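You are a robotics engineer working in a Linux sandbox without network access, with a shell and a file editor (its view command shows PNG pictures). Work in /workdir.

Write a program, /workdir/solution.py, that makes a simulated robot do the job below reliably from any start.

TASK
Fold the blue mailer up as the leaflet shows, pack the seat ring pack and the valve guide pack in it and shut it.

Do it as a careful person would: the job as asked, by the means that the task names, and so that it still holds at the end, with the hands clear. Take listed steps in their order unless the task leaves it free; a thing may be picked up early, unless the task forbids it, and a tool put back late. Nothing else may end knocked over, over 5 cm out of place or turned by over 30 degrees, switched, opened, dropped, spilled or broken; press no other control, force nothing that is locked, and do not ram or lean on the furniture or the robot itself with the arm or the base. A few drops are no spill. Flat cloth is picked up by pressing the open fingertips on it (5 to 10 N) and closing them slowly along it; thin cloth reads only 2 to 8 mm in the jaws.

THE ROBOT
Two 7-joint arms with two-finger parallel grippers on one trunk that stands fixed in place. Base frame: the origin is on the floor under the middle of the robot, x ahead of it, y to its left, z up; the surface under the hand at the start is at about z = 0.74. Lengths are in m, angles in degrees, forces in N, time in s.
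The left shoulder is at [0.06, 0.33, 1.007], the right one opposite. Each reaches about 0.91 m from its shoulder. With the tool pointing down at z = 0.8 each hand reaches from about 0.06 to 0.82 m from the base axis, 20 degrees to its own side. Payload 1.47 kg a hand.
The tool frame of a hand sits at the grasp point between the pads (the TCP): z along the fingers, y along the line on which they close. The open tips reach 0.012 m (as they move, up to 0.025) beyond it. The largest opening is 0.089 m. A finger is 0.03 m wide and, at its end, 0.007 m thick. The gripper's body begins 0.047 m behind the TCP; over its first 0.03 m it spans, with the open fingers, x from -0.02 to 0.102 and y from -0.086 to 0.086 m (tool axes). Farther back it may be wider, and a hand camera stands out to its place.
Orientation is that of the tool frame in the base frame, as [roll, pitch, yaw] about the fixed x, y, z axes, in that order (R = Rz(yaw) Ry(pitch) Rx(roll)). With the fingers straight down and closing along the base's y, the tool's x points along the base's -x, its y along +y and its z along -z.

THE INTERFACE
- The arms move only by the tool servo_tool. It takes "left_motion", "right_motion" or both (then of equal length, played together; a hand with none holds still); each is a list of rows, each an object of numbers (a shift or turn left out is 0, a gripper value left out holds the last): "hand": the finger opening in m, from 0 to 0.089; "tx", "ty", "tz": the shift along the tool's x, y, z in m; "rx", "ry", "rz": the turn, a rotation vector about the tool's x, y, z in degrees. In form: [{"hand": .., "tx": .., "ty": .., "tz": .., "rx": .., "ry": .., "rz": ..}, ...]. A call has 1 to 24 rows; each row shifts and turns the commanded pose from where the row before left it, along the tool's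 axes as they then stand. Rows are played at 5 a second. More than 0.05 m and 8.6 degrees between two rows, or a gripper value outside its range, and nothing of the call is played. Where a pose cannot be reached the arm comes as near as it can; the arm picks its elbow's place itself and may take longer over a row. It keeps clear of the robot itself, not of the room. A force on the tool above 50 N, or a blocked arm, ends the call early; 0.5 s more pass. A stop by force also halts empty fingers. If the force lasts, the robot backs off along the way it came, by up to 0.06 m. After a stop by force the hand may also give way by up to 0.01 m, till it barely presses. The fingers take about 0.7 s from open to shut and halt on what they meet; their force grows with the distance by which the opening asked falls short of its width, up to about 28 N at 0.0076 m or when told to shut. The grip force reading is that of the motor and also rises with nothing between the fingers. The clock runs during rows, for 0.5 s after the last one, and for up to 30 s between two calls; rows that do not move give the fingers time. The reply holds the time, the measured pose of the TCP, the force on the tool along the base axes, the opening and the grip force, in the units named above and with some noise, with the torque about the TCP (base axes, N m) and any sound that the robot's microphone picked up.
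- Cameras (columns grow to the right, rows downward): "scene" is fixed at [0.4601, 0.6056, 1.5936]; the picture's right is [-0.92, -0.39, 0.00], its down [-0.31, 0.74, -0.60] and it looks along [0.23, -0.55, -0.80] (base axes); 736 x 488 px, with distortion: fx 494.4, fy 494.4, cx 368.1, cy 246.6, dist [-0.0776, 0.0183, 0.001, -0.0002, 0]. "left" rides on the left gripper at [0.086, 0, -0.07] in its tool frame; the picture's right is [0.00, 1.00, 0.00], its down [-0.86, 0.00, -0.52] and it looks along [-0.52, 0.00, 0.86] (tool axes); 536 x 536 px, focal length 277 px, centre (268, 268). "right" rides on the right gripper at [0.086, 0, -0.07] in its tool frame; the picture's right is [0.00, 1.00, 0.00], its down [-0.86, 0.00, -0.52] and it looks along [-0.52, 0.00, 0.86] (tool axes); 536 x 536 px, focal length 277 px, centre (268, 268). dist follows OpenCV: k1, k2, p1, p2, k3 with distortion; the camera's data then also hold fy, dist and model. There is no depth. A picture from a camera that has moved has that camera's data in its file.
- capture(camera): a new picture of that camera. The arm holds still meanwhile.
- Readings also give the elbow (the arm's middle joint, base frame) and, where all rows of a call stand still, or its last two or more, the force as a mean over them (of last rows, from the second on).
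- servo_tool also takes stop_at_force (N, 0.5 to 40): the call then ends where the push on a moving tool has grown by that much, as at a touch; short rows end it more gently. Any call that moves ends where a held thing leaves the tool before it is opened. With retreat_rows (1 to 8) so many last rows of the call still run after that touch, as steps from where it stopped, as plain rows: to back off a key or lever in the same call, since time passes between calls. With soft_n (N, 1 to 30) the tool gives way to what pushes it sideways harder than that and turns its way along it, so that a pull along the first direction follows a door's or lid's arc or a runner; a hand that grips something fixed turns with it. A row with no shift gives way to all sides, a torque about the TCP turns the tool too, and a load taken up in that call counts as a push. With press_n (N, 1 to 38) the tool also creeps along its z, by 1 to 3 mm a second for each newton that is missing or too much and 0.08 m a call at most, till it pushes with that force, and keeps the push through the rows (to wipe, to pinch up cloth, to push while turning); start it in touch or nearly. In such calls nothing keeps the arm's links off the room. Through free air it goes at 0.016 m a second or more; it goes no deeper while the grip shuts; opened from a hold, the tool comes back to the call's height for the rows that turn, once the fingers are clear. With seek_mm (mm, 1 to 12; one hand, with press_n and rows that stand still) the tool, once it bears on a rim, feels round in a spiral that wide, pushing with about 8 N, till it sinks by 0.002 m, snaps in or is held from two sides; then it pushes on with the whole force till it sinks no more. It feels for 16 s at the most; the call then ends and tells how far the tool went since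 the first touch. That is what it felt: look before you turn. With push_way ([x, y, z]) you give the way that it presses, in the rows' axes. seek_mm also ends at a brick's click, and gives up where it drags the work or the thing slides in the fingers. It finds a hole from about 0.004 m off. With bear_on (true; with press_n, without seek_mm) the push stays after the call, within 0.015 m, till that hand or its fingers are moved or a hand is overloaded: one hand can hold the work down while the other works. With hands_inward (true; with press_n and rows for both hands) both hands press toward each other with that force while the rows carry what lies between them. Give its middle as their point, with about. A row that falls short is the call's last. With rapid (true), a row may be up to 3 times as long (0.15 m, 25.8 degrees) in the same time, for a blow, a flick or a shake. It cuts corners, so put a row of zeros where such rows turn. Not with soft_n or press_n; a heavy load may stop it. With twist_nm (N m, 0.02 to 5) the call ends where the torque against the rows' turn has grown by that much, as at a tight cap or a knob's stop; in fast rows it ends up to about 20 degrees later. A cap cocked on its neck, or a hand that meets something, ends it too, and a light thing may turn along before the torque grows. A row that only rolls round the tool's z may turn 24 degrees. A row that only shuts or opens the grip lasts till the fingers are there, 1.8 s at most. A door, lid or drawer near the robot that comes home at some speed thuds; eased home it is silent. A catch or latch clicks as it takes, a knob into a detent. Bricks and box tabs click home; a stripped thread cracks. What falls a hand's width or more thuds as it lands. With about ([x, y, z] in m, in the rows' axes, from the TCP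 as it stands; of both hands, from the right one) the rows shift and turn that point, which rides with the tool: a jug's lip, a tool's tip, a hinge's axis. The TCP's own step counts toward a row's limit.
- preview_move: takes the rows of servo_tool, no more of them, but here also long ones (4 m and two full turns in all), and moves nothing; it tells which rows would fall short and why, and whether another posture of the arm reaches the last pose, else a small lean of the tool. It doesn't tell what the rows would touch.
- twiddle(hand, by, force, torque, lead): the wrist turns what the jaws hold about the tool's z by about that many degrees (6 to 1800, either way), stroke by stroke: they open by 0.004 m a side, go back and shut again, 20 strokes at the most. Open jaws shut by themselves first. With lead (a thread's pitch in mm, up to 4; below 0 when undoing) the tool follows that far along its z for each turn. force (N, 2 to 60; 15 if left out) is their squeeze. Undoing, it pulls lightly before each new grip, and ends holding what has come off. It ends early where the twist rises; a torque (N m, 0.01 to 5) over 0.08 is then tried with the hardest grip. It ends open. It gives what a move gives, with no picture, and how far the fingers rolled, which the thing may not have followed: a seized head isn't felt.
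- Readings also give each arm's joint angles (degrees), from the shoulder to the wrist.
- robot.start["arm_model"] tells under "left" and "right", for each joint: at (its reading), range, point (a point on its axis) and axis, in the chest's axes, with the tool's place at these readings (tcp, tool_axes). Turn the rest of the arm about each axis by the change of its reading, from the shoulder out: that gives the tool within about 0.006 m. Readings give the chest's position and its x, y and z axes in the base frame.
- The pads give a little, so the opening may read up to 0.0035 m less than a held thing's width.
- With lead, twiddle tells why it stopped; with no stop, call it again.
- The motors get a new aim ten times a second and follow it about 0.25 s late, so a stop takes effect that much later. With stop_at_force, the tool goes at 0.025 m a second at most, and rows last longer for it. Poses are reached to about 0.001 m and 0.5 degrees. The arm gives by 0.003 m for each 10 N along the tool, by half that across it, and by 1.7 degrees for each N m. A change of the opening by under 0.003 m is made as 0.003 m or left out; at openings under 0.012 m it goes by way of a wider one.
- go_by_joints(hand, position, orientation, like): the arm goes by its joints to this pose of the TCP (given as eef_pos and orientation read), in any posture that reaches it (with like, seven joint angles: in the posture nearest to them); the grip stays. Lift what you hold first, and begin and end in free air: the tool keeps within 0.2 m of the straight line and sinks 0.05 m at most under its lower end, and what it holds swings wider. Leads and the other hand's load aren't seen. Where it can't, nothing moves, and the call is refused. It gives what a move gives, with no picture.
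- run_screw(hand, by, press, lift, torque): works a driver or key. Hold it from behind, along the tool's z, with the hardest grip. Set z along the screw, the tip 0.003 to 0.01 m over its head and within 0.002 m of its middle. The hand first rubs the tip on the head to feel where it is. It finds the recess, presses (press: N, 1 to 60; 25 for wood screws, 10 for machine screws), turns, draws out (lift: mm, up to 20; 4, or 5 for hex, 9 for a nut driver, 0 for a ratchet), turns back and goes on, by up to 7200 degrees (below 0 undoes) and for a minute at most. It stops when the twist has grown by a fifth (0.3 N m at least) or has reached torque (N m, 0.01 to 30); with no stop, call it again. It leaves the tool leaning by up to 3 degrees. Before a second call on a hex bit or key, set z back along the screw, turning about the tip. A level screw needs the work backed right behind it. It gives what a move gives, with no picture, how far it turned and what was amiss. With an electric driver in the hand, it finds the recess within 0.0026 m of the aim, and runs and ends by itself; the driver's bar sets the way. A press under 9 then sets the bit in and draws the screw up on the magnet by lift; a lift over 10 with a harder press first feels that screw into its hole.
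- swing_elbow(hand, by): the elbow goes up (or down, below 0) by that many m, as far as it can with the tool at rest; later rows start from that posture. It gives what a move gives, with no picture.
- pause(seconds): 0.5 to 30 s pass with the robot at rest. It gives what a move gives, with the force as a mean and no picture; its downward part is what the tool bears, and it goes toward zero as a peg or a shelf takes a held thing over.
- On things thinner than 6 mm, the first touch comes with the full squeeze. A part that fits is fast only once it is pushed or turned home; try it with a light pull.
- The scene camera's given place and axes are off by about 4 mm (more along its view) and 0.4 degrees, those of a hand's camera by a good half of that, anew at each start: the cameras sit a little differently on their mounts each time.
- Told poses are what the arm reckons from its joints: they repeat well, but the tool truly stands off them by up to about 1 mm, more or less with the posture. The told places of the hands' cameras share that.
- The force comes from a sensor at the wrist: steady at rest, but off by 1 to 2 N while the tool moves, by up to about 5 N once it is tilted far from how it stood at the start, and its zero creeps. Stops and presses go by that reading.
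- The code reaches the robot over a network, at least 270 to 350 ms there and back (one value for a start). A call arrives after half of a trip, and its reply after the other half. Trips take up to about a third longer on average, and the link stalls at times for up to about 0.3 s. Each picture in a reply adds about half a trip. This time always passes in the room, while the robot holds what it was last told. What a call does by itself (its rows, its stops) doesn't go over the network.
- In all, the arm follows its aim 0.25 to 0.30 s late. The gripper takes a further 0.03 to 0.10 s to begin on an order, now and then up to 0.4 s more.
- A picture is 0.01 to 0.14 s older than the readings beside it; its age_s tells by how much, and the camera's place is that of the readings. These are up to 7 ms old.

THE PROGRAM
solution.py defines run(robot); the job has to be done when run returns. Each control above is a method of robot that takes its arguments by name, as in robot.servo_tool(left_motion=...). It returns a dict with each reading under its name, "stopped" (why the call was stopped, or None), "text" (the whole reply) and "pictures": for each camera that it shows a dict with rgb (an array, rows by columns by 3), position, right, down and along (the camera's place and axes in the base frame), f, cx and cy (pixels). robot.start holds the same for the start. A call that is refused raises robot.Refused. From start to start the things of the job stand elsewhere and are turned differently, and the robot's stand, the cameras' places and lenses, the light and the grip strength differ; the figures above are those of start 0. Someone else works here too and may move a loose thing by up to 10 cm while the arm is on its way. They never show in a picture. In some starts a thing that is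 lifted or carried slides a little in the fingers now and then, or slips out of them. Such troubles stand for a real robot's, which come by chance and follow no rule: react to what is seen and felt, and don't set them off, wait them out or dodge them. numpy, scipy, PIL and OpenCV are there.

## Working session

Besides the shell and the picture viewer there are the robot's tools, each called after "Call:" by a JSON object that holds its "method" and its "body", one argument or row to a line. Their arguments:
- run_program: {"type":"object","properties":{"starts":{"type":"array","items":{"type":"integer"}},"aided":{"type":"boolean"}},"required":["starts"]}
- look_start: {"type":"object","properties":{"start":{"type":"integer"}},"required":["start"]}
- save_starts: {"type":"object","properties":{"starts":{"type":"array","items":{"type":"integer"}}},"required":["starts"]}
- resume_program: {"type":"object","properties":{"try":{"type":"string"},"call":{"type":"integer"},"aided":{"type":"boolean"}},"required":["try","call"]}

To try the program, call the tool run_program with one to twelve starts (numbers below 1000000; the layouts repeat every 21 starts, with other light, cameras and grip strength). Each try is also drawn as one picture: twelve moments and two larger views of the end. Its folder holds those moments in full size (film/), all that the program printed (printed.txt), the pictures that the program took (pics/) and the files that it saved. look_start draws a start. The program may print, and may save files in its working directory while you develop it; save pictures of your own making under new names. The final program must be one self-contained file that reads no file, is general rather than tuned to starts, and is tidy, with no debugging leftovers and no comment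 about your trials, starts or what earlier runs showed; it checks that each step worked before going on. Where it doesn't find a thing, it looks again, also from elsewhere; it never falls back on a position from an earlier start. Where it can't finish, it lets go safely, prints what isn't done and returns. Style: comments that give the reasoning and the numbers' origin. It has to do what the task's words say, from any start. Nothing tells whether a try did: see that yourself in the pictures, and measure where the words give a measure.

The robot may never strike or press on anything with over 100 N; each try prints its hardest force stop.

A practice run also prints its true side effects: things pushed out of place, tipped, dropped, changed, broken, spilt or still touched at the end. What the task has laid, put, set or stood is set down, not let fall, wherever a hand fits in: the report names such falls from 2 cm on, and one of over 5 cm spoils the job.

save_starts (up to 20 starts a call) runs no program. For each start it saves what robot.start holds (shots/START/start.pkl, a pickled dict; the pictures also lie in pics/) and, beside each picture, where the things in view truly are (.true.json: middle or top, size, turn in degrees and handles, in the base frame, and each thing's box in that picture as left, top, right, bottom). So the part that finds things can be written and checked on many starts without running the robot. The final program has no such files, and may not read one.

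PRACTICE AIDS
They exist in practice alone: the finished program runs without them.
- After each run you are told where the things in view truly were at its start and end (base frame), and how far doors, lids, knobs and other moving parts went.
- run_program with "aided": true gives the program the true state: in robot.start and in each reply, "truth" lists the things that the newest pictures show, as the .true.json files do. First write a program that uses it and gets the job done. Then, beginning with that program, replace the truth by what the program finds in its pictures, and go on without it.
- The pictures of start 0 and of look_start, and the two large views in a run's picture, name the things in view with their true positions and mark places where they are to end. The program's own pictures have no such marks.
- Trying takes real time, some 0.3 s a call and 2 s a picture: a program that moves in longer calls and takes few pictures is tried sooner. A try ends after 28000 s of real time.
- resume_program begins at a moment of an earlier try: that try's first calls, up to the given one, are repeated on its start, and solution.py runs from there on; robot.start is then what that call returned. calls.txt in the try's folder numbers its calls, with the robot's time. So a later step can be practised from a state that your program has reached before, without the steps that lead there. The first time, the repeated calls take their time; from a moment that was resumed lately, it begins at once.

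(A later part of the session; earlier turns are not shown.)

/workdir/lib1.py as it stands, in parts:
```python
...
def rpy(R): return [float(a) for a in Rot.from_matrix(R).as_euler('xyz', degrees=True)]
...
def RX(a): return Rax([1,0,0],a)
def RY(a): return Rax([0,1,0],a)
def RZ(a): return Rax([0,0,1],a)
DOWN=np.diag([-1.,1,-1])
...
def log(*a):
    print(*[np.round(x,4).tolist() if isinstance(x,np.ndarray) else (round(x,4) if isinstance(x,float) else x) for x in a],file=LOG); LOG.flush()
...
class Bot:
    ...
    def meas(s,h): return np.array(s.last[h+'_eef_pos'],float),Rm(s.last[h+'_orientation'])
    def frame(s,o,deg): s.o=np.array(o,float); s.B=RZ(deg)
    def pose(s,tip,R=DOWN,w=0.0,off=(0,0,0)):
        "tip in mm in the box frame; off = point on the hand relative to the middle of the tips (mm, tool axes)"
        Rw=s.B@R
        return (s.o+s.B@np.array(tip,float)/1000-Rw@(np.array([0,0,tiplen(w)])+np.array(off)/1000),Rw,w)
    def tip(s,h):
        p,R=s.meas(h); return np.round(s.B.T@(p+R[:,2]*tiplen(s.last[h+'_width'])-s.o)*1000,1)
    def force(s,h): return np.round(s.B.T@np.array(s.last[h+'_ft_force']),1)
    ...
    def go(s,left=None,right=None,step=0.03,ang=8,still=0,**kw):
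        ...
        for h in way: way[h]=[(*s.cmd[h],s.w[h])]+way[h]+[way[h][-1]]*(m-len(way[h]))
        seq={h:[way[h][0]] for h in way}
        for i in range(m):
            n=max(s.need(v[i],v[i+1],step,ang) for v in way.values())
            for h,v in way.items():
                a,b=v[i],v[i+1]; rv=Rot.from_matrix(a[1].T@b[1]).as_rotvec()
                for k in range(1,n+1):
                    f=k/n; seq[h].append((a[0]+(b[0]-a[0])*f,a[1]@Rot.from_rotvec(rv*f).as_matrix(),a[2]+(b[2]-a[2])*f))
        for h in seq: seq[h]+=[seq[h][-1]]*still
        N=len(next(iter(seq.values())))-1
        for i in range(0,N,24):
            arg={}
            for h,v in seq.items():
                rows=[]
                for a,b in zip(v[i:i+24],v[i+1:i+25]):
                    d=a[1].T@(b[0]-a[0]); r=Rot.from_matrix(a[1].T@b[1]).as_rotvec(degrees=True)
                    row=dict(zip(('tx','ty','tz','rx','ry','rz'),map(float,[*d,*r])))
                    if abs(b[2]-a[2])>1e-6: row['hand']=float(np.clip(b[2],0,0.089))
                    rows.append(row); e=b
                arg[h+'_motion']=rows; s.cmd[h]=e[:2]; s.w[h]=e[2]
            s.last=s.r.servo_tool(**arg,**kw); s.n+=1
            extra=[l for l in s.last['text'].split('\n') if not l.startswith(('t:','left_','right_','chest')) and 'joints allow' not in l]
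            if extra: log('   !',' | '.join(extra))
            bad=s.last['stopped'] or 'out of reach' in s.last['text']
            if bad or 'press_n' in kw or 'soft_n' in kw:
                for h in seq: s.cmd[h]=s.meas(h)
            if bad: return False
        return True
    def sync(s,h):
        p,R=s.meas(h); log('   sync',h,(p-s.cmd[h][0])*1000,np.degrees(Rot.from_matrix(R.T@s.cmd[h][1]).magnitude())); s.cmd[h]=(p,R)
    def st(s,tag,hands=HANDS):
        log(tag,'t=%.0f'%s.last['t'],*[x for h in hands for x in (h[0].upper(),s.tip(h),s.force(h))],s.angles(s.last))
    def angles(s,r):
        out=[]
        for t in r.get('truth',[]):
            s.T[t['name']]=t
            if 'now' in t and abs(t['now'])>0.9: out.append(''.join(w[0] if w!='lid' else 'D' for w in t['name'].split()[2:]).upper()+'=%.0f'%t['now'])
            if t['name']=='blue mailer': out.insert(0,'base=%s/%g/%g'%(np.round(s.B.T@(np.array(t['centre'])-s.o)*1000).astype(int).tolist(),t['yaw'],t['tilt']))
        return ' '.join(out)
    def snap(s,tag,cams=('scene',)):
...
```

```bash
cd /workdir; d=$(ls -d runs/* | tail -1); grep -v "sync" $d/log.txt; cp $d/snaps.png pics/s.png
```

```text
hold t=7 L [21.3, 59.1, 3.8] [-7.1, 4.7, 22.7] R [-135.6, -54.8, 99.7] [0.2, -0.1, 0.2] base=[1, -1, 1]/-86/0
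snap a scene base=[1, -1, 1]/-86/0
low [-112.5, -54.5, 0.7] [0.4, -0.2, 2.2] [-6.1, 4.1, 22.4] base=[1, -1, 1]/-86/0
up [-97.7, -54.8, 17.4] [-0.5, -0.5, 2.8] [-2.9, 2.5, 20.5] base=[4, -2, 1]/-85/0
snap a left base=[4, -2, 1]/-85/0
off [-115.0, -54.7, 21.9] [0.0, -0.8, 0.2] [-2.6, 2.4, 20.8] base=[4, -2, 1]/-85/0
snap a left base=[4, -2, 1]/-85/0
scoop0 [-119.8, -54.4, 6.3] [0.4, 2.2, -1.3] [-2.2, 2.3, 20.5] base=[4, -2, 1]/-85/0
scoop1 [-103.1, -54.5, 6.1] [0.3, 1.6, -1.2] [-2.6, 2.1, 20.4] base=[4, -2, 1]/-85/0
snap a left base=[4, -2, 1]/-85/0
a20 [-94.6, -54.9, 15.6] [0.1, 2.1, -1.4] [-2.4, 2.2, 20.4] base=[4, -2, 1]/-85/0
a30 [-92.0, -55.1, 22.5] [0.3, 1.9, -1.0] [-2.1, 2.0, 20.5] base=[4, -2, 1]/-85/0
  back [-96.9, -55.0, 7.2] [0.0, 1.9, -0.6] [-2.1, 1.9, 20.4] base=[4, -2, 1]/-85/0
a45 [-85.0, -55.0, 31.8] [-0.1, 2.0, -1.3] [-2.2, 2.0, 20.4] base=[4, -2, 1]/-85/0
a60 [-76.6, -54.8, 39.3] [0.1, 1.7, -0.9] [-2.1, 1.9, 20.4] base=[5, -2, 1]/-85/0
  back [-95.5, -54.6, 13.9] [0.1, 2.1, -1.0] [-2.1, 1.9, 20.4] base=[5, -2, 1]/-85/0
a75 [-65.9, -55.0, 44.5] [0.2, 1.8, -0.8] [-2.2, 2.0, 20.3] base=[5, -2, 1]/-85/0
a90 [-54.1, -55.0, 46.4] [0.1, 2.0, -1.4] [-2.1, 2.0, 20.4] base=[5, -2, 1]/-85/0
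  back [-93.6, -55.1, 20.7] [-0.1, 1.9, -1.0] [-2.0, 1.9, 20.3] base=[5, -2, 1]/-85/0
snap b scene base=[5, -2, 1]/-85/0
snap b right base=[5, -2, 1]/-85/0
snap b left base=[5, -2, 1]/-85/0
```

View /workdir/pics/s.png

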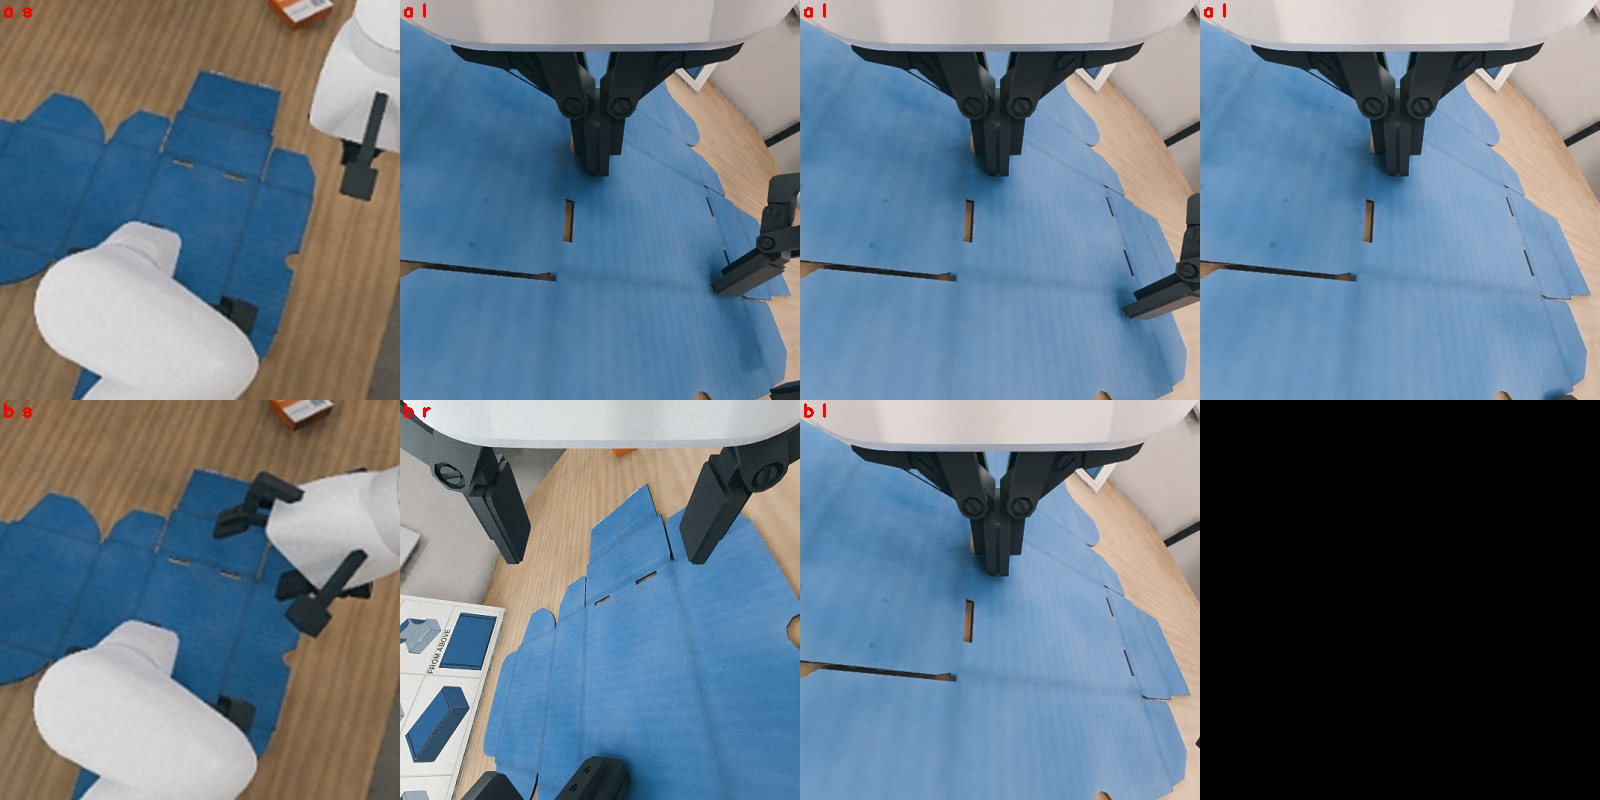

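```bash
cd /workdir; cat >> lib1.py <<'E'
def reframe(b):
    t=[t for t in b.r.capture(camera='scene')['truth'] if t['name']=='blue mailer'][0]
    b.frame([*t['centre'][:2],0.74],t['yaw']+90); log('frame',t['centre'],t['yaw'])
E
cat lib1.py > solution.py; cat >> solution.py <<'E'
def run(robot):
    b=Bot(robot); b.frame([0.588,0.089,0.74],4); P=b.pose
    W=0.089
    b.go(left=P([20,0,100],DOWN,W),right=P([-185,-255,150],RZ(-90)@DOWN))
    b.go(left=P([20,0,12],DOWN,W))
    b.go(left=P([20,0,0],DOWN,W),step=0.003,still=2); b.st('hold')
    b.frame([0.455,0.089,0.74],0)
    b.go(left=P([20,0,0],DOWN,W),step=0.01,still=2); b.st('slid')
    b.go(left=P([20,0,30],DOWN,W)); reframe(b)
    RL=RX(-35)@DOWN   # left hand leans to the left
    b.go(left=P([10,60,30],RL))
    b.go(left=P([10,60,12],RL))
    b.go(left=P([10,60,-4],RL),step=0.003,still=2); b.st('hold')
    R0=RZ(-90)@DOWN
    W=0.089; off=(0,-44.5,0); R=RY(-45)@R0
    def Q(u,z,R=R): return P([u,-50,z],R,W,off=off)
    def pt(): return b.tip('right')+np.round(b.B.T@b.meas('right')[1]@off,1)
    def S(tag): log(tag,pt(),b.force('right'),b.force('left'),b.angles(b.last))
    b.go(right=[Q(-140,60),Q(-130,-12),Q(-100,-12)],still=4); S('under'); b.snap('a',('scene','left','right'))
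    def A(a,L=47,t=-45): return Q(-52.5-L*np.cos(np.radians(a))-1.5*np.sin(np.radians(a)),1.5+L*np.sin(np.radians(a))-1.5*np.cos(np.radians(a)),RY(t)@R0)
    for a in (5,10,20,30,45,60,75,90):
        b.go(right=[A(a-5),A(a)],step=0.004,still=4); S('a%d'%a)
        if a in (10,30,60,90):
            b.go(right=[A(a*.75),A(a*.5),A(a*.25),A(-3)],step=0.01,still=4); S('  back')
            b.go(right=[A(a*.25),A(a*.5),A(a*.75)],step=0.01)
    b.snap('b',('scene','right','left'))
E
```

```text
(no output)
```

Call:
{"method": "run_program", "body": {
  "starts": [0],
  "aided": true
}}

```text
start 0: the program ran to its end; ended at 66 s after 32 calls; force stops 0; side effects: spares mailer is still touched; picture: runs/013_start0/film.png
truly, at the start (base frame, m): blue mailer middle [0.588, 0.089, 0.741], turned -86.0 degrees; seat ring pack middle [0.588, 0.367, 0.748], turned -5.0 degrees; blue mailer inside top [0.592, 0.089, 0.743], turned -86.0 degrees; valve guide pack middle [0.574, -0.251, 0.748], turned -126.0 degrees; blue mailer right front ear middle [0.515, -0.02, 0.741], turned to -0.0 degrees (shut 90.0, open 0.0); blue mailer right inner wall middle [0.6, -0.088, 0.741], turned to 0.0 degrees (shut 90.0, open 0.0); blue mailer right wall top middle [0.598, -0.056, 0.741], turned to 0.0 degrees (shut 90.0, open 0.0); blue mailer right outer wall middle [0.595, -0.024, 0.741], turned to -0.0 degrees (shut 90.0, open 0.0); blue mailer front wall middle [0.507, 0.083, 0.741], turned to 0.0 degrees (shut 90.0, open 0.0); blue mailer left front ear middle [0.501, 0.186, 0.741], turned to -0.0 degrees (shut 90.0, open 0.0); blue mailer right back ear middle [0.675, -0.009, 0.741], turned to 0.0 degrees (shut 90.0, open 0.0); blue mailer left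 wall top middle [0.578, 0.233, 0.741], turned to 0.0 degrees (shut 90.0, open 0.0); blue mailer left inner wall middle [0.576, 0.265, 0.741], turned to 0.0 degrees (shut 90.0, open 0.0); blue mailer left outer wall middle [0.58, 0.201, 0.741], turned to -0.0 degrees (shut 90.0, open 0.0); blue mailer back wall middle [0.669, 0.094, 0.741], turned to -0.0 degrees (shut 90.0, open 0.0); blue mailer right lid wing middle [0.756, 0.007, 0.741], turned to 0.0 degrees (shut 90.0, open 0.0)
truly, at the end (base frame, m): blue mailer middle [0.502, 0.084, 0.741], turned -88.0 degrees; seat ring pack middle [0.588, 0.367, 0.748], turned -5.0 degrees; blue mailer inside top [0.506, 0.084, 0.743], turned -88.0 degrees; valve guide pack middle [0.574, -0.251, 0.748], turned -126.0 degrees; blue mailer left outer wall middle [0.497, 0.196, 0.742], turned to 0.0 degrees (shut 90.0, open 0.0); blue mailer left wall top middle [0.496, 0.228, 0.742], turned to -0.0 degrees (shut 90.0, open 0.0); blue mailer left back ear middle [0.578, 0.19, 0.742], turned to 0.4 degrees (shut 90.0, open 0.0); blue mailer left front ear middle [0.418, 0.183, 0.742], turned to 0.0 degrees (shut 90.0, open 0.0); blue mailer front wall middle [0.421, 0.081, 0.742], turned to 0.0 degrees (shut 90.0, open 0.0); blue mailer right front ear middle [0.425, -0.022, 0.742], turned to 0.4 degrees (shut 90.0, open 0.0); blue mailer back wall middle [0.583, 0.087, 0.741], turned to 0.0 degrees (shut 90.0, open 0.0); blue mailer left inner wall middle [0.495, 0.26, 0.742], turned to 0.0 degrees (shut 90.0, open 0.0); blue mailer right outer wall middle [0.506, -0.029, 0.742], turned to 0.1 degrees (shut 90.0, open 0.0); blue mailer right wall top middle [0.507, -0.061, 0.742], turned to -0.0 degrees (shut 90.0, open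 0.0); blue mailer left lid wing middle [0.66, 0.183, 0.742], turned to 0.2 degrees (shut 90.0, open 0.0); blue mailer right inner wall middle [0.508, -0.093, 0.742], turned to -0.0 degrees (shut 90.0, open 0.0)
truly, parts that move: blue mailer right front ear turns from 90 (shut) to 0 (open) degrees: -0 at the start, -0 to 0.4 on the way, 0.4 at the end; blue mailer right inner wall turns from 90 (shut) to 0 (open) degrees: 0 at the start, 0 to 0 on the way, -0 at the end; blue mailer right wall top turns from 90 (shut) to 0 (open) degrees: 0 at the start, 0 to 0 on the way, -0 at the end; blue mailer right outer wall turns from 90 (shut) to 0 (open) degrees: -0 at the start, -0 to 0.2 on the way, 0.1 at the end; blue mailer front wall turns from 90 (shut) to 0 (open) degrees: 0 at the start, 0 to 0.2 on the way, 0 at the end; blue mailer left front ear turns from 90 (shut) to 0 (open) degrees: -0 at the start, -0 to -0 on the way, 0 at the end; blue mailer right back ear turns from 90 (shut) to 0 (open) degrees: 0 at the start, 0 to 0.5 on the way, 0.4 at the end; blue mailer left wall top turns from 90 (shut) to 0 (open) degrees: 0 at the start, 0 to 0 on the way, -0 at the end
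```

```bash
cd /workdir; d=$(ls -d runs/* | tail -1); grep -v "sync" $d/log.txt; cp $d/snaps.png pics/s.png
```

```text
hold t=7 L [20.0, -0.6, 3.2] [-1.5, 0.4, 6.6] R [-184.9, -255.2, 149.4] [-0.2, -0.1, 0.1] base=[0, -1, 1]/-86/0
slid t=11 L [22.2, -0.1, 3.2] [2.7, 0.1, 6.9] R [-33.6, -267.5, 149.3] [0.2, -0.2, 0.0] base=[46, -4, 1]/-88/0
frame [0.5, 0.085, 0.742] -88.0
hold t=18 L [9.7, 60.0, 4.3] [-5.4, 4.4, 18.0] R [-88.0, -260.6, 149.5] [-0.1, -0.3, 0.0] base=[1, -1, 1]/-88/0
under [-121.1, -49.2, -11.7] [-26.3, -6.1, 10.0] [-3.8, 3.6, 16.7] base=[1, -1, 1]/-88/0
snap a scene base=[1, -1, 1]/-88/0
snap a left base=[1, -1, 1]/-88/0
snap a right base=[1, -1, 1]/-88/0
a5 [-121.0, -49.5, -10.2] [-22.6, 2.5, -21.5] [-4.3, 3.6, 17.3] base=[1, -1, 1]/-88/0
a10 [-120.8, -49.4, -6.3] [-22.2, 2.5, -22.0] [-3.8, 3.2, 17.1] base=[1, -1, 1]/-88/0
  back [-120.9, -49.4, -6.6] [-27.2, -5.0, 2.1] [-3.1, 3.2, 16.4] base=[1, -1, 1]/-88/0
a20 [-96.7, -50.2, 16.1] [0.1, 1.7, -1.0] [-3.8, 3.1, 17.2] base=[1, -1, 1]/-88/0
a30 [-94.1, -50.0, 23.5] [-0.1, 1.7, -1.4] [-3.8, 3.0, 17.2] base=[1, -1, 1]/-88/0
  back [-102.4, -50.0, -1.8] [-4.5, -0.1, 3.2] [-2.9, 2.9, 16.8] base=[1, -1, 1]/-88/0
a45 [-87.1, -50.6, 33.4] [0.2, 2.0, -1.3] [-2.9, 2.7, 17.0] base=[1, -1, 1]/-88/0
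a60 [-77.2, -49.9, 41.0] [0.4, 2.0, -0.9] [-2.9, 2.7, 17.1] base=[1, -1, 1]/-88/0
  back [-102.8, -50.0, -2.1] [-3.5, 0.2, 2.6] [-2.6, 2.3, 16.6] base=[1, -1, 1]/-88/0
a75 [-66.2, -50.3, 45.8] [-0.0, 1.9, -1.1] [-2.5, 2.2, 16.7] base=[2, -1, 1]/-88/0
a90 [-54.5, -50.0, 47.8] [0.1, 2.0, -1.1] [-2.5, 2.2, 16.7] base=[2, -1, 1]/-88/0
  back [-102.6, -49.7, -2.3] [-3.0, 0.5, 3.1] [-1.9, 2.2, 16.5] base=[2, -1, 1]/-88/0
snap b scene base=[2, -1, 1]/-88/0
snap b right base=[2, -1, 1]/-88/0
snap b left base=[2, -1, 1]/-88/0
```

View /workdir/pics/s.png

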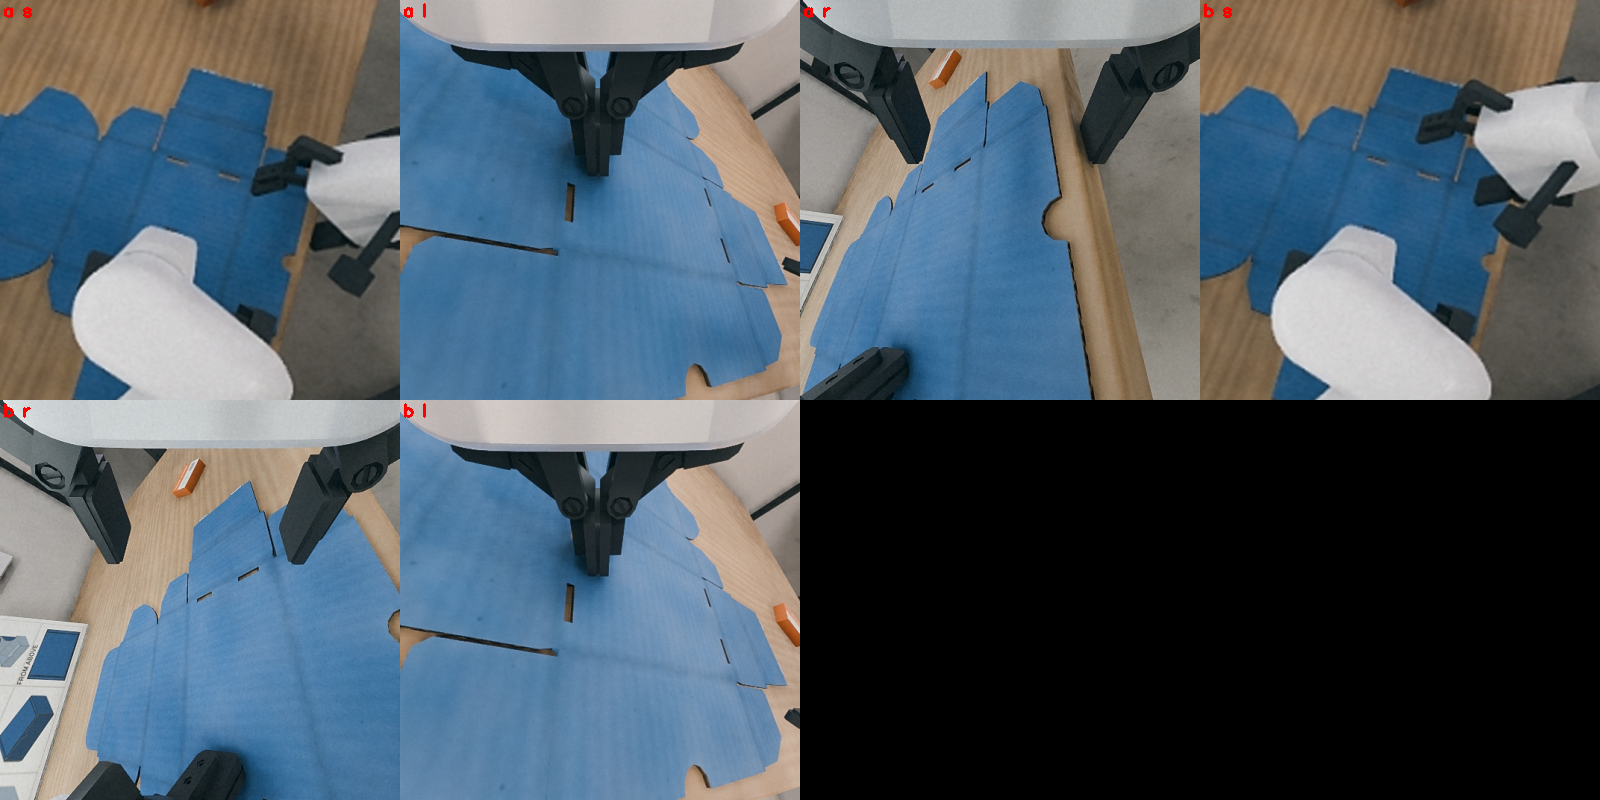

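```bash
cd /workdir; cat lib1.py > solution.py; cat >> solution.py <<'E'
def run(robot):
    b=Bot(robot); b.frame([0.588,0.089,0.74],4); P=b.pose
    W=0.089
    b.go(left=P([40,0,100],DOWN,W),right=P([-185,-255,150],RZ(-90)@DOWN))
    for i,(R,w,z,st) in enumerate([(RY(25)@DOWN,0.089,4,0.01),(RY(25)@DOWN,0.089,4,0.003),(DOWN,0.089,-2,0.003),(DOWN,0.089,-2,0.003),(DOWN,0.089,-2,0.003)]):
        d=(0.455-b.o[0])*1000
        if abs(d)<4: break
        d=max(d,-50)*(1 if i<2 else 1.3)
        b.go(left=P([40,0,20],R,w))
        b.go(left=P([40,0,z],R,w),step=0.004,still=2); b.st('hold')
        b.go(left=P([40+d,0,z],R,w),step=st,still=2); b.st('slid %g'%d)
        b.go(left=P([40+d,0,30],R,w)); reframe(b)
    assert b.o[0]<0.462
    RL=RX(-35)@DOWN   # left hand leans to the left
    b.go(left=P([10,60,30],RL))
    b.go(left=P([10,60,12],RL))
    b.go(left=P([10,60,-4],RL),step=0.003,still=2); b.st('hold')
    R0=RZ(-90)@DOWN
    W=0.089; off=(0,-44.5,0); R=RY(-45)@R0
    def Q(u,z,R=R): return P([u,-50,z],R,W,off=off)
    def pt(): return b.tip('right')+np.round(b.B.T@b.meas('right')[1]@off,1)
    def S(tag): log(tag,pt(),b.force('right'),b.force('left'),b.angles(b.last))
    b.go(right=[Q(-140,60),Q(-130,-12),Q(-100,-12)],still=4); S('under'); b.snap('a',('scene','left','right'))
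    def A(a,L=47,t=-45): return Q(-52.5-L*np.cos(np.radians(a))-1.5*np.sin(np.radians(a)),1.5+L*np.sin(np.radians(a))-1.5*np.cos(np.radians(a)),RY(t)@R0)
    for a in (5,10,20,30,45,60,75,90):
        b.go(right=[A(a-5),A(a)],step=0.004,still=4); S('a%d'%a)
        if a in (10,30,60,90):
            b.go(right=[A(a*.75),A(a*.5),A(a*.25),A(-3)],step=0.01,still=4); S('  back')
            b.go(right=[A(a*.25),A(a*.5),A(a*.75)],step=0.01)
    b.snap('b',('scene','right','left'))
E
```

```text
(no output)
```

Call:
{"method": "run_program", "body": {
  "starts": [0],
  "aided": true
}}

```text
start 0: the program crashed; ended at 57 s after 26 calls; force stops 0; side effects: none; picture: runs/014_start0/film.png
truly, at the start (base frame, m): blue mailer middle [0.588, 0.089, 0.741], turned -86.0 degrees; seat ring pack middle [0.588, 0.367, 0.748], turned -5.0 degrees; blue mailer inside top [0.592, 0.089, 0.743], turned -86.0 degrees; valve guide pack middle [0.574, -0.251, 0.748], turned -126.0 degrees; blue mailer right front ear middle [0.515, -0.02, 0.741], turned to -0.0 degrees (shut 90.0, open 0.0); blue mailer right inner wall middle [0.6, -0.088, 0.741], turned to 0.0 degrees (shut 90.0, open 0.0); blue mailer right wall top middle [0.598, -0.056, 0.741], turned to 0.0 degrees (shut 90.0, open 0.0); blue mailer right outer wall middle [0.595, -0.024, 0.741], turned to -0.0 degrees (shut 90.0, open 0.0); blue mailer front wall middle [0.507, 0.083, 0.741], turned to 0.0 degrees (shut 90.0, open 0.0); blue mailer left front ear middle [0.501, 0.186, 0.741], turned to -0.0 degrees (shut 90.0, open 0.0); blue mailer right back ear middle [0.675, -0.009, 0.741], turned to 0.0 degrees (shut 90.0, open 0.0); blue mailer left wall top middle [0.578, 0.233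, 0.741], turned to 0.0 degrees (shut 90.0, open 0.0); blue mailer left inner wall middle [0.576, 0.265, 0.741], turned to 0.0 degrees (shut 90.0, open 0.0); blue mailer left outer wall middle [0.58, 0.201, 0.741], turned to -0.0 degrees (shut 90.0, open 0.0); blue mailer back wall middle [0.669, 0.094, 0.741], turned to -0.0 degrees (shut 90.0, open 0.0); blue mailer right lid wing middle [0.756, 0.007, 0.741], turned to 0.0 degrees (shut 90.0, open 0.0)
truly, at the end (base frame, m): blue mailer middle [0.588, 0.089, 0.741], turned -86.0 degrees; seat ring pack middle [0.588, 0.367, 0.748], turned -5.0 degrees; blue mailer inside top [0.592, 0.089, 0.743], turned -86.0 degrees; valve guide pack middle [0.574, -0.251, 0.748], turned -126.0 degrees; blue mailer front wall middle [0.507, 0.083, 0.741], turned to 0.0 degrees (shut 90.0, open 0.0); blue mailer left front ear middle [0.501, 0.186, 0.741], turned to -0.0 degrees (shut 90.0, open 0.0); blue mailer back wall middle [0.669, 0.094, 0.741], turned to -0.0 degrees (shut 90.0, open 0.0); blue mailer left outer wall middle [0.58, 0.201, 0.741], turned to -0.0 degrees (shut 90.0, open 0.0); blue mailer right front ear middle [0.515, -0.02, 0.741], turned to -0.0 degrees (shut 90.0, open 0.0); blue mailer right outer wall middle [0.595, -0.024, 0.741], turned to -0.0 degrees (shut 90.0, open 0.0); blue mailer left wall top middle [0.578, 0.233, 0.741], turned to 0.0 degrees (shut 90.0, open 0.0); blue mailer left back ear middle [0.661, 0.197, 0.741], turned to 0.0 degrees (shut 90.0, open 0.0); blue mailer right wall top middle [0.598, -0.056, 0.741], turned to 0.0 degrees (shut 90.0, open 0.0); blue mailer right back ear middle [0.675, -0.009, 0.741], turned to 0.0 degrees (shut 90.0, open 0.0); blue mailer left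 inner wall middle [0.576, 0.265, 0.741], turned to 0.0 degrees (shut 90.0, open 0.0); blue mailer right inner wall middle [0.6, -0.088, 0.741], turned to 0.0 degrees (shut 90.0, open 0.0)
truly, parts that move: blue mailer right front ear turns from 90 (shut) to 0 (open) degrees: -0 at the start, -0 to -0 on the way, -0 at the end; blue mailer right inner wall turns from 90 (shut) to 0 (open) degrees: 0 at the start, 0 to 0 on the way, 0 at the end; blue mailer right wall top turns from 90 (shut) to 0 (open) degrees: 0 at the start, 0 to 0 on the way, 0 at the end; blue mailer right outer wall turns from 90 (shut) to 0 (open) degrees: -0 at the start, -0 to -0 on the way, -0 at the end; blue mailer front wall turns from 90 (shut) to 0 (open) degrees: 0 at the start, 0 to 0 on the way, 0 at the end; blue mailer left front ear turns from 90 (shut) to 0 (open) degrees: -0 at the start, -0 to -0 on the way, -0 at the end; blue mailer right back ear turns from 90 (shut) to 0 (open) degrees: 0 at the start, 0 to 0 on the way, 0 at the end; blue mailer left wall top turns from 90 (shut) to 0 (open) degrees: 0 at the start, 0 to 0 on the way, 0 at the end
Traceback (most recent call last):
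  File "solution.py", line 104, in run
    assert b.o[0]<0.462
           ^^^^^^^^^^^^
AssertionError
```

```bash
cd /workdir; d=$(ls -d runs/* | tail -1); grep -v "sync" $d/log.txt; cp $d/snaps.png pics/s.png
```

```text
   ! left hand out of reach, approached as far as the arm can: row 4 (row 4: joint 1 at its end (1 is at the shoulder); short by 0.008 m and 2.0 degrees)
hold t=8 L [37.3, 3.0, 11.2] [-0.0, -0.7, 0.4] R [-185.3, -254.8, 149.3] [0.1, -0.0, 0.3] base=[0, 0, 1]/-86/0
slid -50 t=10 L [-12.9, 2.4, 10.1] [0.1, -0.5, 0.8] R [-185.3, -254.8, 149.3] [0.2, -0.1, 0.0] base=[0, 0, 1]/-86/0
frame [0.588, 0.089, 0.741] -86.0
hold t=15 L [37.7, 2.6, 11.6] [0.5, -0.4, 0.5] R [-185.3, -254.8, 149.3] [0.1, 0.2, -0.1] base=[0, 0, 1]/-86/0
slid -50 t=20 L [-13.1, 2.2, 11.1] [0.2, -0.7, 0.3] R [-185.3, -254.8, 149.3] [0.3, -0.1, 0.0] base=[0, 0, 1]/-86/0
frame [0.588, 0.089, 0.741] -86.0
hold t=26 L [36.8, 3.0, 6.2] [0.1, -0.4, 0.3] R [-185.3, -254.8, 149.3] [0.3, 0.3, 0.0] base=[0, 0, 1]/-86/0
slid -65 t=32 L [-29.1, 2.5, 4.2] [-0.1, -0.1, 0.2] R [-185.3, -254.8, 149.3] [0.1, -0.1, -0.2] base=[0, 0, 1]/-86/0
frame [0.588, 0.089, 0.741] -86.0
hold t=38 L [36.4, 3.0, 5.9] [-0.1, -0.3, 0.1] R [-185.3, -254.8, 149.3] [0.2, -0.0, -0.2] base=[0, 0, 1]/-86/0
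slid -65 t=43 L [-29.9, 2.6, 4.4] [0.3, -0.4, 0.4] R [-185.3, -254.8, 149.3] [0.4, 0.2, -0.1] base=[0, 0, 1]/-86/0
frame [0.588, 0.089, 0.741] -86.0
hold t=49 L [35.3, 2.6, 5.5] [0.2, -0.3, 0.0] R [-185.3, -254.8, 149.3] [0.4, 0.4, -0.1] base=[0, 0, 1]/-86/0
slid -65 t=55 L [-30.3, 2.7, 4.4] [0.4, 0.1, 0.3] R [-185.3, -254.8, 149.3] [0.4, 0.3, 0.0] base=[0, 0, 1]/-86/0
frame [0.588, 0.089, 0.741] -86.0cp: cannot stat 'runs/014_start0/snaps.png': No such file or directory
```

View /workdir/pics/s.png

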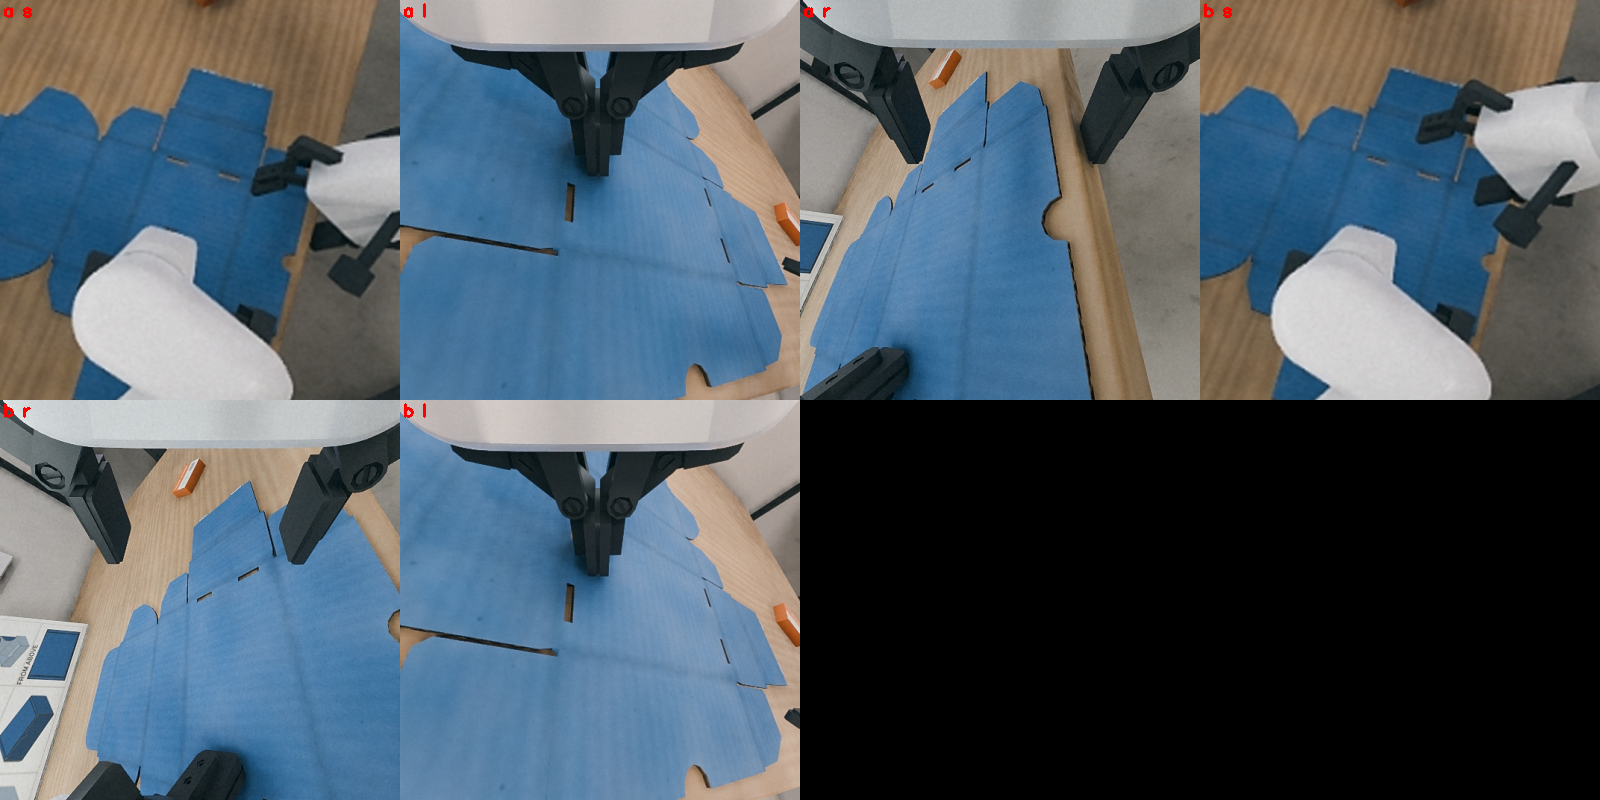

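```bash
cd /workdir; cat >> lib1.py <<'E'
class Arm:
    def __init__(s,m):
        s.q0=np.radians(m['at']); s.ax=np.array(m['axis'],float); s.ax/=np.linalg.norm(s.ax,axis=1)[:,None]
        s.pt=np.array(m['point'],float)+[0,0,1.007]; s.p0=np.array(m['tcp'])+[0,0,1.007]
        s.R0=Rot.from_matrix(np.array(m['tool_axes']).T).as_matrix(); s.lim=np.radians(m['range'])
    def fk(s,q):
        R=np.eye(3);t=np.zeros(3);A=[];Pt=[]
        Rs=Rot.from_rotvec(s.ax*(q-s.q0)[:,None]).as_matrix()
        for i in range(7):
            A.append(R@s.ax[i]);Pt.append(R@s.pt[i]+t)
            t=t+R@(s.pt[i]-Rs[i]@s.pt[i]); R=R@Rs[i]
        p=R@s.p0+t; A=np.array(A);Pt=np.array(Pt)
        return p,R@s.R0,np.vstack([np.cross(A,p-Pt).T,A.T*0.3]),Pt
    def ik(s,p,R,q,like=None,it=60):
        q=np.radians(np.array(q,float))
        for k in range(it):
            pc,Rc,J,_=s.fk(q); e=np.r_[p-pc,0.3*Rot.from_matrix(R@Rc.T).as_rotvec()]
            if np.linalg.norm(e)<1e-4 and (like is None or k>25): break
            Ji=J.T@np.linalg.inv(J@J.T+1e-4*np.eye(6)); dq=Ji@e
            if like is not None and k<25: dq+=(np.eye(7)-Ji@J)@(np.radians(like)-q)*0.3
            q=np.clip(q+dq/max(1,np.abs(dq).max()/0.3),s.lim[:,0],s.lim[:,1])
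        return np.degrees(q),np.linalg.norm(e)
def jump(b,h,pose,like):
    a=Arm(ARM[h]); q,e=a.ik(pose[0],pose[1],like,like)
    b.last=b.r.go_by_joints(hand=h,position=[float(x) for x in pose[0]],orientation=rpy(pose[1]),like=[float(x) for x in q])
    b.cmd[h]=b.meas(h); log('jump',h,q.round(),round(e,4),b.last[h+'_joint angles'],(b.cmd[h][0]-pose[0])*1000)
E
python3 - <<'E'
import pickle
d=pickle.load(open('/workdir/shots/0/start.pkl','rb'))
open('/workdir/lib1.py','a').write('ARM='+repr(d['arm_model'])+'\n')
s=open('/workdir/lib1.py').read()
s=s.replace("""            if bad: return False
""","""            else:
                for h in seq:
                    p,R=s.meas(h)
                    if np.linalg.norm(s.last[h+'_ft_force'])<1.2 and (np.linalg.norm(p-s.cmd[h][0])>0.002 or Rot.from_matrix(R.T@s.cmd[h][1]).magnitude()>0.015): s.sync(h)
            if bad: return False
""")
open('/workdir/lib1.py','w').write(s)
s=open('/workdir/solution.py').read()
s=s[s.index('def run(robot)'):]
s=s.replace("""    b.go(left=P([40,0,100],DOWN,W),right=P([-185,-255,150],RZ(-90)@DOWN))
""","""    b.go(right=P([-185,-255,150],RZ(-90)@DOWN))
    jump(b,'left',P([40,0,100],DOWN,W),[20,20,0,90,0,70,-150])
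""")
open('/workdir/solution.py','w').write(open('/workdir/lib1.py').read()+s)
E
```

```text
(no output)
```

Call:
{"method": "run_program", "body": {
  "starts": [0],
  "aided": true
}}

```text
start 0: the program ran to its end; ended at 91 s after 43 calls; force stops 0; side effects: spares mailer is still touched; spares mailer front is still touched; picture: runs/015_start0/film.png
truly, at the start (base frame, m): blue mailer middle [0.588, 0.089, 0.741], turned -86.0 degrees; seat ring pack middle [0.588, 0.367, 0.748], turned -5.0 degrees; blue mailer inside top [0.592, 0.089, 0.743], turned -86.0 degrees; valve guide pack middle [0.574, -0.251, 0.748], turned -126.0 degrees; blue mailer right front ear middle [0.515, -0.02, 0.741], turned to -0.0 degrees (shut 90.0, open 0.0); blue mailer right inner wall middle [0.6, -0.088, 0.741], turned to 0.0 degrees (shut 90.0, open 0.0); blue mailer right wall top middle [0.598, -0.056, 0.741], turned to 0.0 degrees (shut 90.0, open 0.0); blue mailer right outer wall middle [0.595, -0.024, 0.741], turned to -0.0 degrees (shut 90.0, open 0.0); blue mailer front wall middle [0.507, 0.083, 0.741], turned to 0.0 degrees (shut 90.0, open 0.0); blue mailer left front ear middle [0.501, 0.186, 0.741], turned to -0.0 degrees (shut 90.0, open 0.0); blue mailer right back ear middle [0.675, -0.009, 0.741], turned to 0.0 degrees (shut 90.0, open 0.0); blue mailer left wall top middle [0.578, 0.233, 0.741], turned to 0.0 degrees (shut 90.0, open 0.0); blue mailer left inner wall middle [0.576, 0.265, 0.741], turned to 0.0 degrees (shut 90.0, open 0.0); blue mailer left outer wall middle [0.58, 0.201, 0.741], turned to -0.0 degrees (shut 90.0, open 0.0); blue mailer back wall middle [0.669, 0.094, 0.741], turned to -0.0 degrees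 (shut 90.0, open 0.0); blue mailer right lid wing middle [0.756, 0.007, 0.741], turned to 0.0 degrees (shut 90.0, open 0.0)
truly, at the end (base frame, m): blue mailer middle [0.462, 0.074, 0.741], turned -83.0 degrees; seat ring pack middle [0.588, 0.367, 0.748], turned -5.0 degrees; blue mailer inside top [0.466, 0.074, 0.743], turned -83.0 degrees; valve guide pack middle [0.574, -0.251, 0.748], turned -126.0 degrees; blue mailer left outer wall middle [0.449, 0.185, 0.742], turned to 0.9 degrees (shut 90.0, open 0.0); blue mailer front wall middle [0.395, 0.066, 0.766], turned to 59.1 degrees (shut 90.0, open 0.0); blue mailer left wall top middle [0.445, 0.218, 0.742], turned to -0.0 degrees (shut 90.0, open 0.0); blue mailer left back ear middle [0.529, 0.185, 0.742], turned to 1.2 degrees (shut 90.0, open 0.0); blue mailer right front ear middle [0.407, -0.036, 0.765], turned to 0.0 degrees (shut 90.0, open 0.0); blue mailer left front ear middle [0.384, 0.168, 0.765], turned to 0.0 degrees (shut 90.0, open 0.0); blue mailer back wall middle [0.543, 0.083, 0.742], turned to 0.0 degrees (shut 90.0, open 0.0); blue mailer left inner wall middle [0.442, 0.249, 0.743], turned to -0.0 degrees (shut 90.0, open 0.0); blue mailer right outer wall middle [0.474, -0.038, 0.742], turned to 0.0 degrees (shut 90.0, open 0.0); blue mailer right wall top middle [0.478, -0.07, 0.742], turned to -0.0 degrees (shut 90.0, open 0.0); blue mailer left lid wing middle [0.612, 0.185, 0.742], turned to 1.0 degrees (shut 90.0, open 0.0); blue mailer right inner wall middle [0.482, -0.102, 0.742], turned to -0.0 degrees (shut 90.0, open 0.0)
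truly, parts that move: blue mailer right front ear turns from 90 (shut) to 0 (open) degrees: -0 at the start, -0 to -0 on the way, 0 at the end; blue mailer right inner wall turns from 90 (shut) to 0 (open) degrees: 0 at the start, 0 to 0 on the way, -0 at the end; blue mailer right wall top turns from 90 (shut) to 0 (open) degrees: 0 at the start, 0 to 0 on the way, -0 at the end; blue mailer right outer wall turns from 90 (shut) to 0 (open) degrees: -0 at the start, -0 to 0.1 on the way, 0 at the end; blue mailer front wall turns from 90 (shut) to 0 (open) degrees: 0 at the start, 0 to 79.2 on the way, 59.1 at the end; blue mailer left front ear turns from 90 (shut) to 0 (open) degrees: -0 at the start, -0 to -0 on the way, 0 at the end; blue mailer right back ear turns from 90 (shut) to 0 (open) degrees: 0 at the start, 0 to 0 on the way, 0 at the end; blue mailer left wall top turns from 90 (shut) to 0 (open) degrees: 0 at the start, 0 to 0 on the way, -0 at the end
```

```bash
cd /workdir; d=$(ls -d runs/* | tail -1); cat $d/log.txt; rm pics/s.png; cp $d/snaps.png pics/s.png
```

```text
jump left [22.0, 35.0, 2.0, 88.0, -1.0, 57.0, -153.0] 0.0 [21.9, 34.6, 1.1, 88.2, -0.9, 57.1, -152.9] [-0.0026, 0.0097, -0.4069]
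hold t=10 L [41.1, -0.8, 9.3] [-1.9, 0.2, 6.5] R [-185.0, -255.2, 150.7] [0.1, -0.1, -0.1] base=[0, -1, 2]/-86/0
slid -50 t=13 L [-8.3, -0.4, 9.2] [3.0, -0.7, 6.2] R [-184.9, -255.2, 150.6] [-0.0, -0.1, -0.1] base=[-32, -2, 1]/-86/0
frame [0.556, 0.085, 0.741] -86.0
hold t=18 L [40.6, -0.4, 8.9] [-2.6, 1.4, 9.4] R [-152.8, -253.4, 150.7] [0.2, 0.1, -0.1] base=[1, 0, 2]/-86/0
slid -50 t=23 L [-7.2, -0.3, 9.1] [2.9, -0.6, 7.1] R [-152.7, -253.4, 150.6] [0.2, -0.3, -0.2] base=[-41, -1, 1]/-86/0
frame [0.515, 0.081, 0.742] -86.0
hold t=29 L [40.4, -1.0, 3.3] [-1.3, 0.5, 6.8] R [-111.5, -252.3, 150.7] [0.2, -0.1, -0.1] base=[0, 0, 1]/-86/0
slid -65 t=35 L [-23.5, -1.0, 3.4] [2.4, 0.2, 6.8] R [-111.5, -252.3, 150.6] [0.2, 0.4, 0.0] base=[-57, -2, 1]/-85/0
   sync left [-1.3609, -0.6561, 1.9931] 0.1414
frame [0.457, 0.075, 0.742] -85.0
hold t=43 L [11.0, 59.7, 4.2] [-4.7, 4.8, 21.5] R [-57.9, -249.5, 150.8] [0.3, 0.1, -0.2] base=[0, 0, 1]/-85/0
under [-100.1, -49.8, -11.6] [0.2, 1.8, -1.1] [-4.4, 4.8, 21.5] base=[0, 0, 1]/-85/0
snap a scene base=[0, 0, 1]/-85/0
snap a left base=[0, 0, 1]/-85/0
snap a right base=[0, 0, 1]/-85/0
a5 [-99.5, -50.2, 4.0] [-1.0, 0.2, -4.1] [-3.7, 4.2, 20.9] base=[0, 0, 2]/-85/0 FW=12
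a10 [-99.4, -50.2, 7.8] [-1.6, 0.1, -4.7] [-3.6, 3.9, 21.0] base=[1, 0, 2]/-85/1 FW=14
  back [-100.2, -49.6, -1.9] [-2.4, 0.3, -2.0] [-3.0, 3.4, 20.2] base=[1, -1, 1]/-85/0 FW=6
a20 [-97.3, -50.4, 15.9] [-0.7, 1.1, -4.5] [-2.6, 3.0, 20.4] base=[2, -1, 3]/-85/1 LOW=1 FW=21 LBE=1
a30 [-94.0, -50.6, 23.5] [-1.4, 0.4, -4.6] [-2.3, 2.6, 19.9] base=[2, -1, 3]/-85/1 LOW=1 FW=28 LBE=1 LDW=1
  back [-99.5, -50.1, -2.6] [0.1, 1.9, -1.2] [-1.8, 2.2, 19.6] base=[2, -1, 1]/-85/0 FW=12 LBE=1 LDW=1
a45 [-87.9, -50.6, 33.4] [-2.1, 0.9, -3.9] [-1.3, 1.5, 19.4] base=[3, -1, 2]/-84/0 FW=40 LBE=1 LDW=1
a60 [-79.1, -50.6, 40.8] [-3.1, -0.1, -3.3] [-0.9, 1.5, 19.0] base=[3, -1, 2]/-84/0 FW=53 LBE=1 LDW=1
  back [-100.2, -50.1, -2.7] [0.1, 1.6, -1.2] [-0.7, 1.2, 18.9] base=[3, -1, 1]/-84/0 FW=25 LBE=1 LDW=1
a75 [-68.4, -50.1, 46.4] [-3.7, 0.8, -0.5] [-0.2, 0.9, 18.5] base=[4, -1, 1]/-84/0 FW=65 LBE=1 LDW=1
a90 [-56.2, -49.2, 49.3] [-3.5, 0.2, 0.9] [0.1, 0.6, 18.1] base=[4, -1, 1]/-84/0 FW=79 LBE=1 LDW=1
  back [-100.3, -50.3, -2.6] [-0.1, 1.8, -1.2] [-0.0, 0.9, 18.4] base=[5, -1, 1]/-84/0 FW=40 LBE=1 LDW=1
snap b scene base=[5, -1, 1]/-83/0 FW=59 LBE=1 LDW=1
snap b right base=[5, -1, 1]/-83/0 FW=59 LBE=1 LDW=1
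snap b left base=[5, -1, 1]/-83/0 FW=59 LBE=1 LDW=1
```

```bash
cd /workdir; tail -5 runs/015_start0/calls.txt; cat lib1.py > solution.py; cat >> solution.py <<'E'
def run(robot):
    b=Bot(robot); reframe(b); P=b.pose
    RL=RX(-35)@DOWN
    b.go(left=[P([5,60,20],RL),P([25,55,20],RL)])
    b.go(left=P([25,55,-4],RL),step=0.004,still=2); b.st('hold')
    R0=RZ(-90)@DOWN
    W=0.089; off=(0,-47,0); R=RY(-45)@R0
    def Q(u,z,R=R): return P([u,-50,z],R,W,off=off)
    def pt(): return b.tip('right')+np.round(b.B.T@b.meas('right')[1]@off,1)
    def S(tag): log(tag,pt(),b.force('right'),b.force('left'),b.angles(b.last))
    def A(a,L=44,t=-45): return Q(-52.5-L*np.cos(np.radians(a))-3*np.sin(np.radians(a)),1.5+L*np.sin(np.radians(a))-3*np.cos(np.radians(a)),RY(t)@R0)
    def arc(a0,a1,st=0.01): b.go(right=[A(a) for a in np.linspace(a0,a1,int(abs(a1-a0)/10)+2)],step=st,still=3)
    arc(70,20); S('back')
    for a,dw in [(100,0),(100,0),(100,20),(120,0),(140,0),(155,0),(170,0),(170,20)]:
        arc(20,a); S('to %d'%a)
        if dw: b.last=robot.pause(seconds=dw); S('  dwelt')
        if a==155: b.snap('a',('scene','left','right'))
        arc(a,20); S('  back')
    b.last=robot.pause(seconds=30); S('  30s')
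    b.snap('b',('scene',))
E
```

```text
39 87.0 s servo_tool
40 89.3 s servo_tool
41 89.6 s capture
42 90.1 s capture
43 90.7 s capture
```

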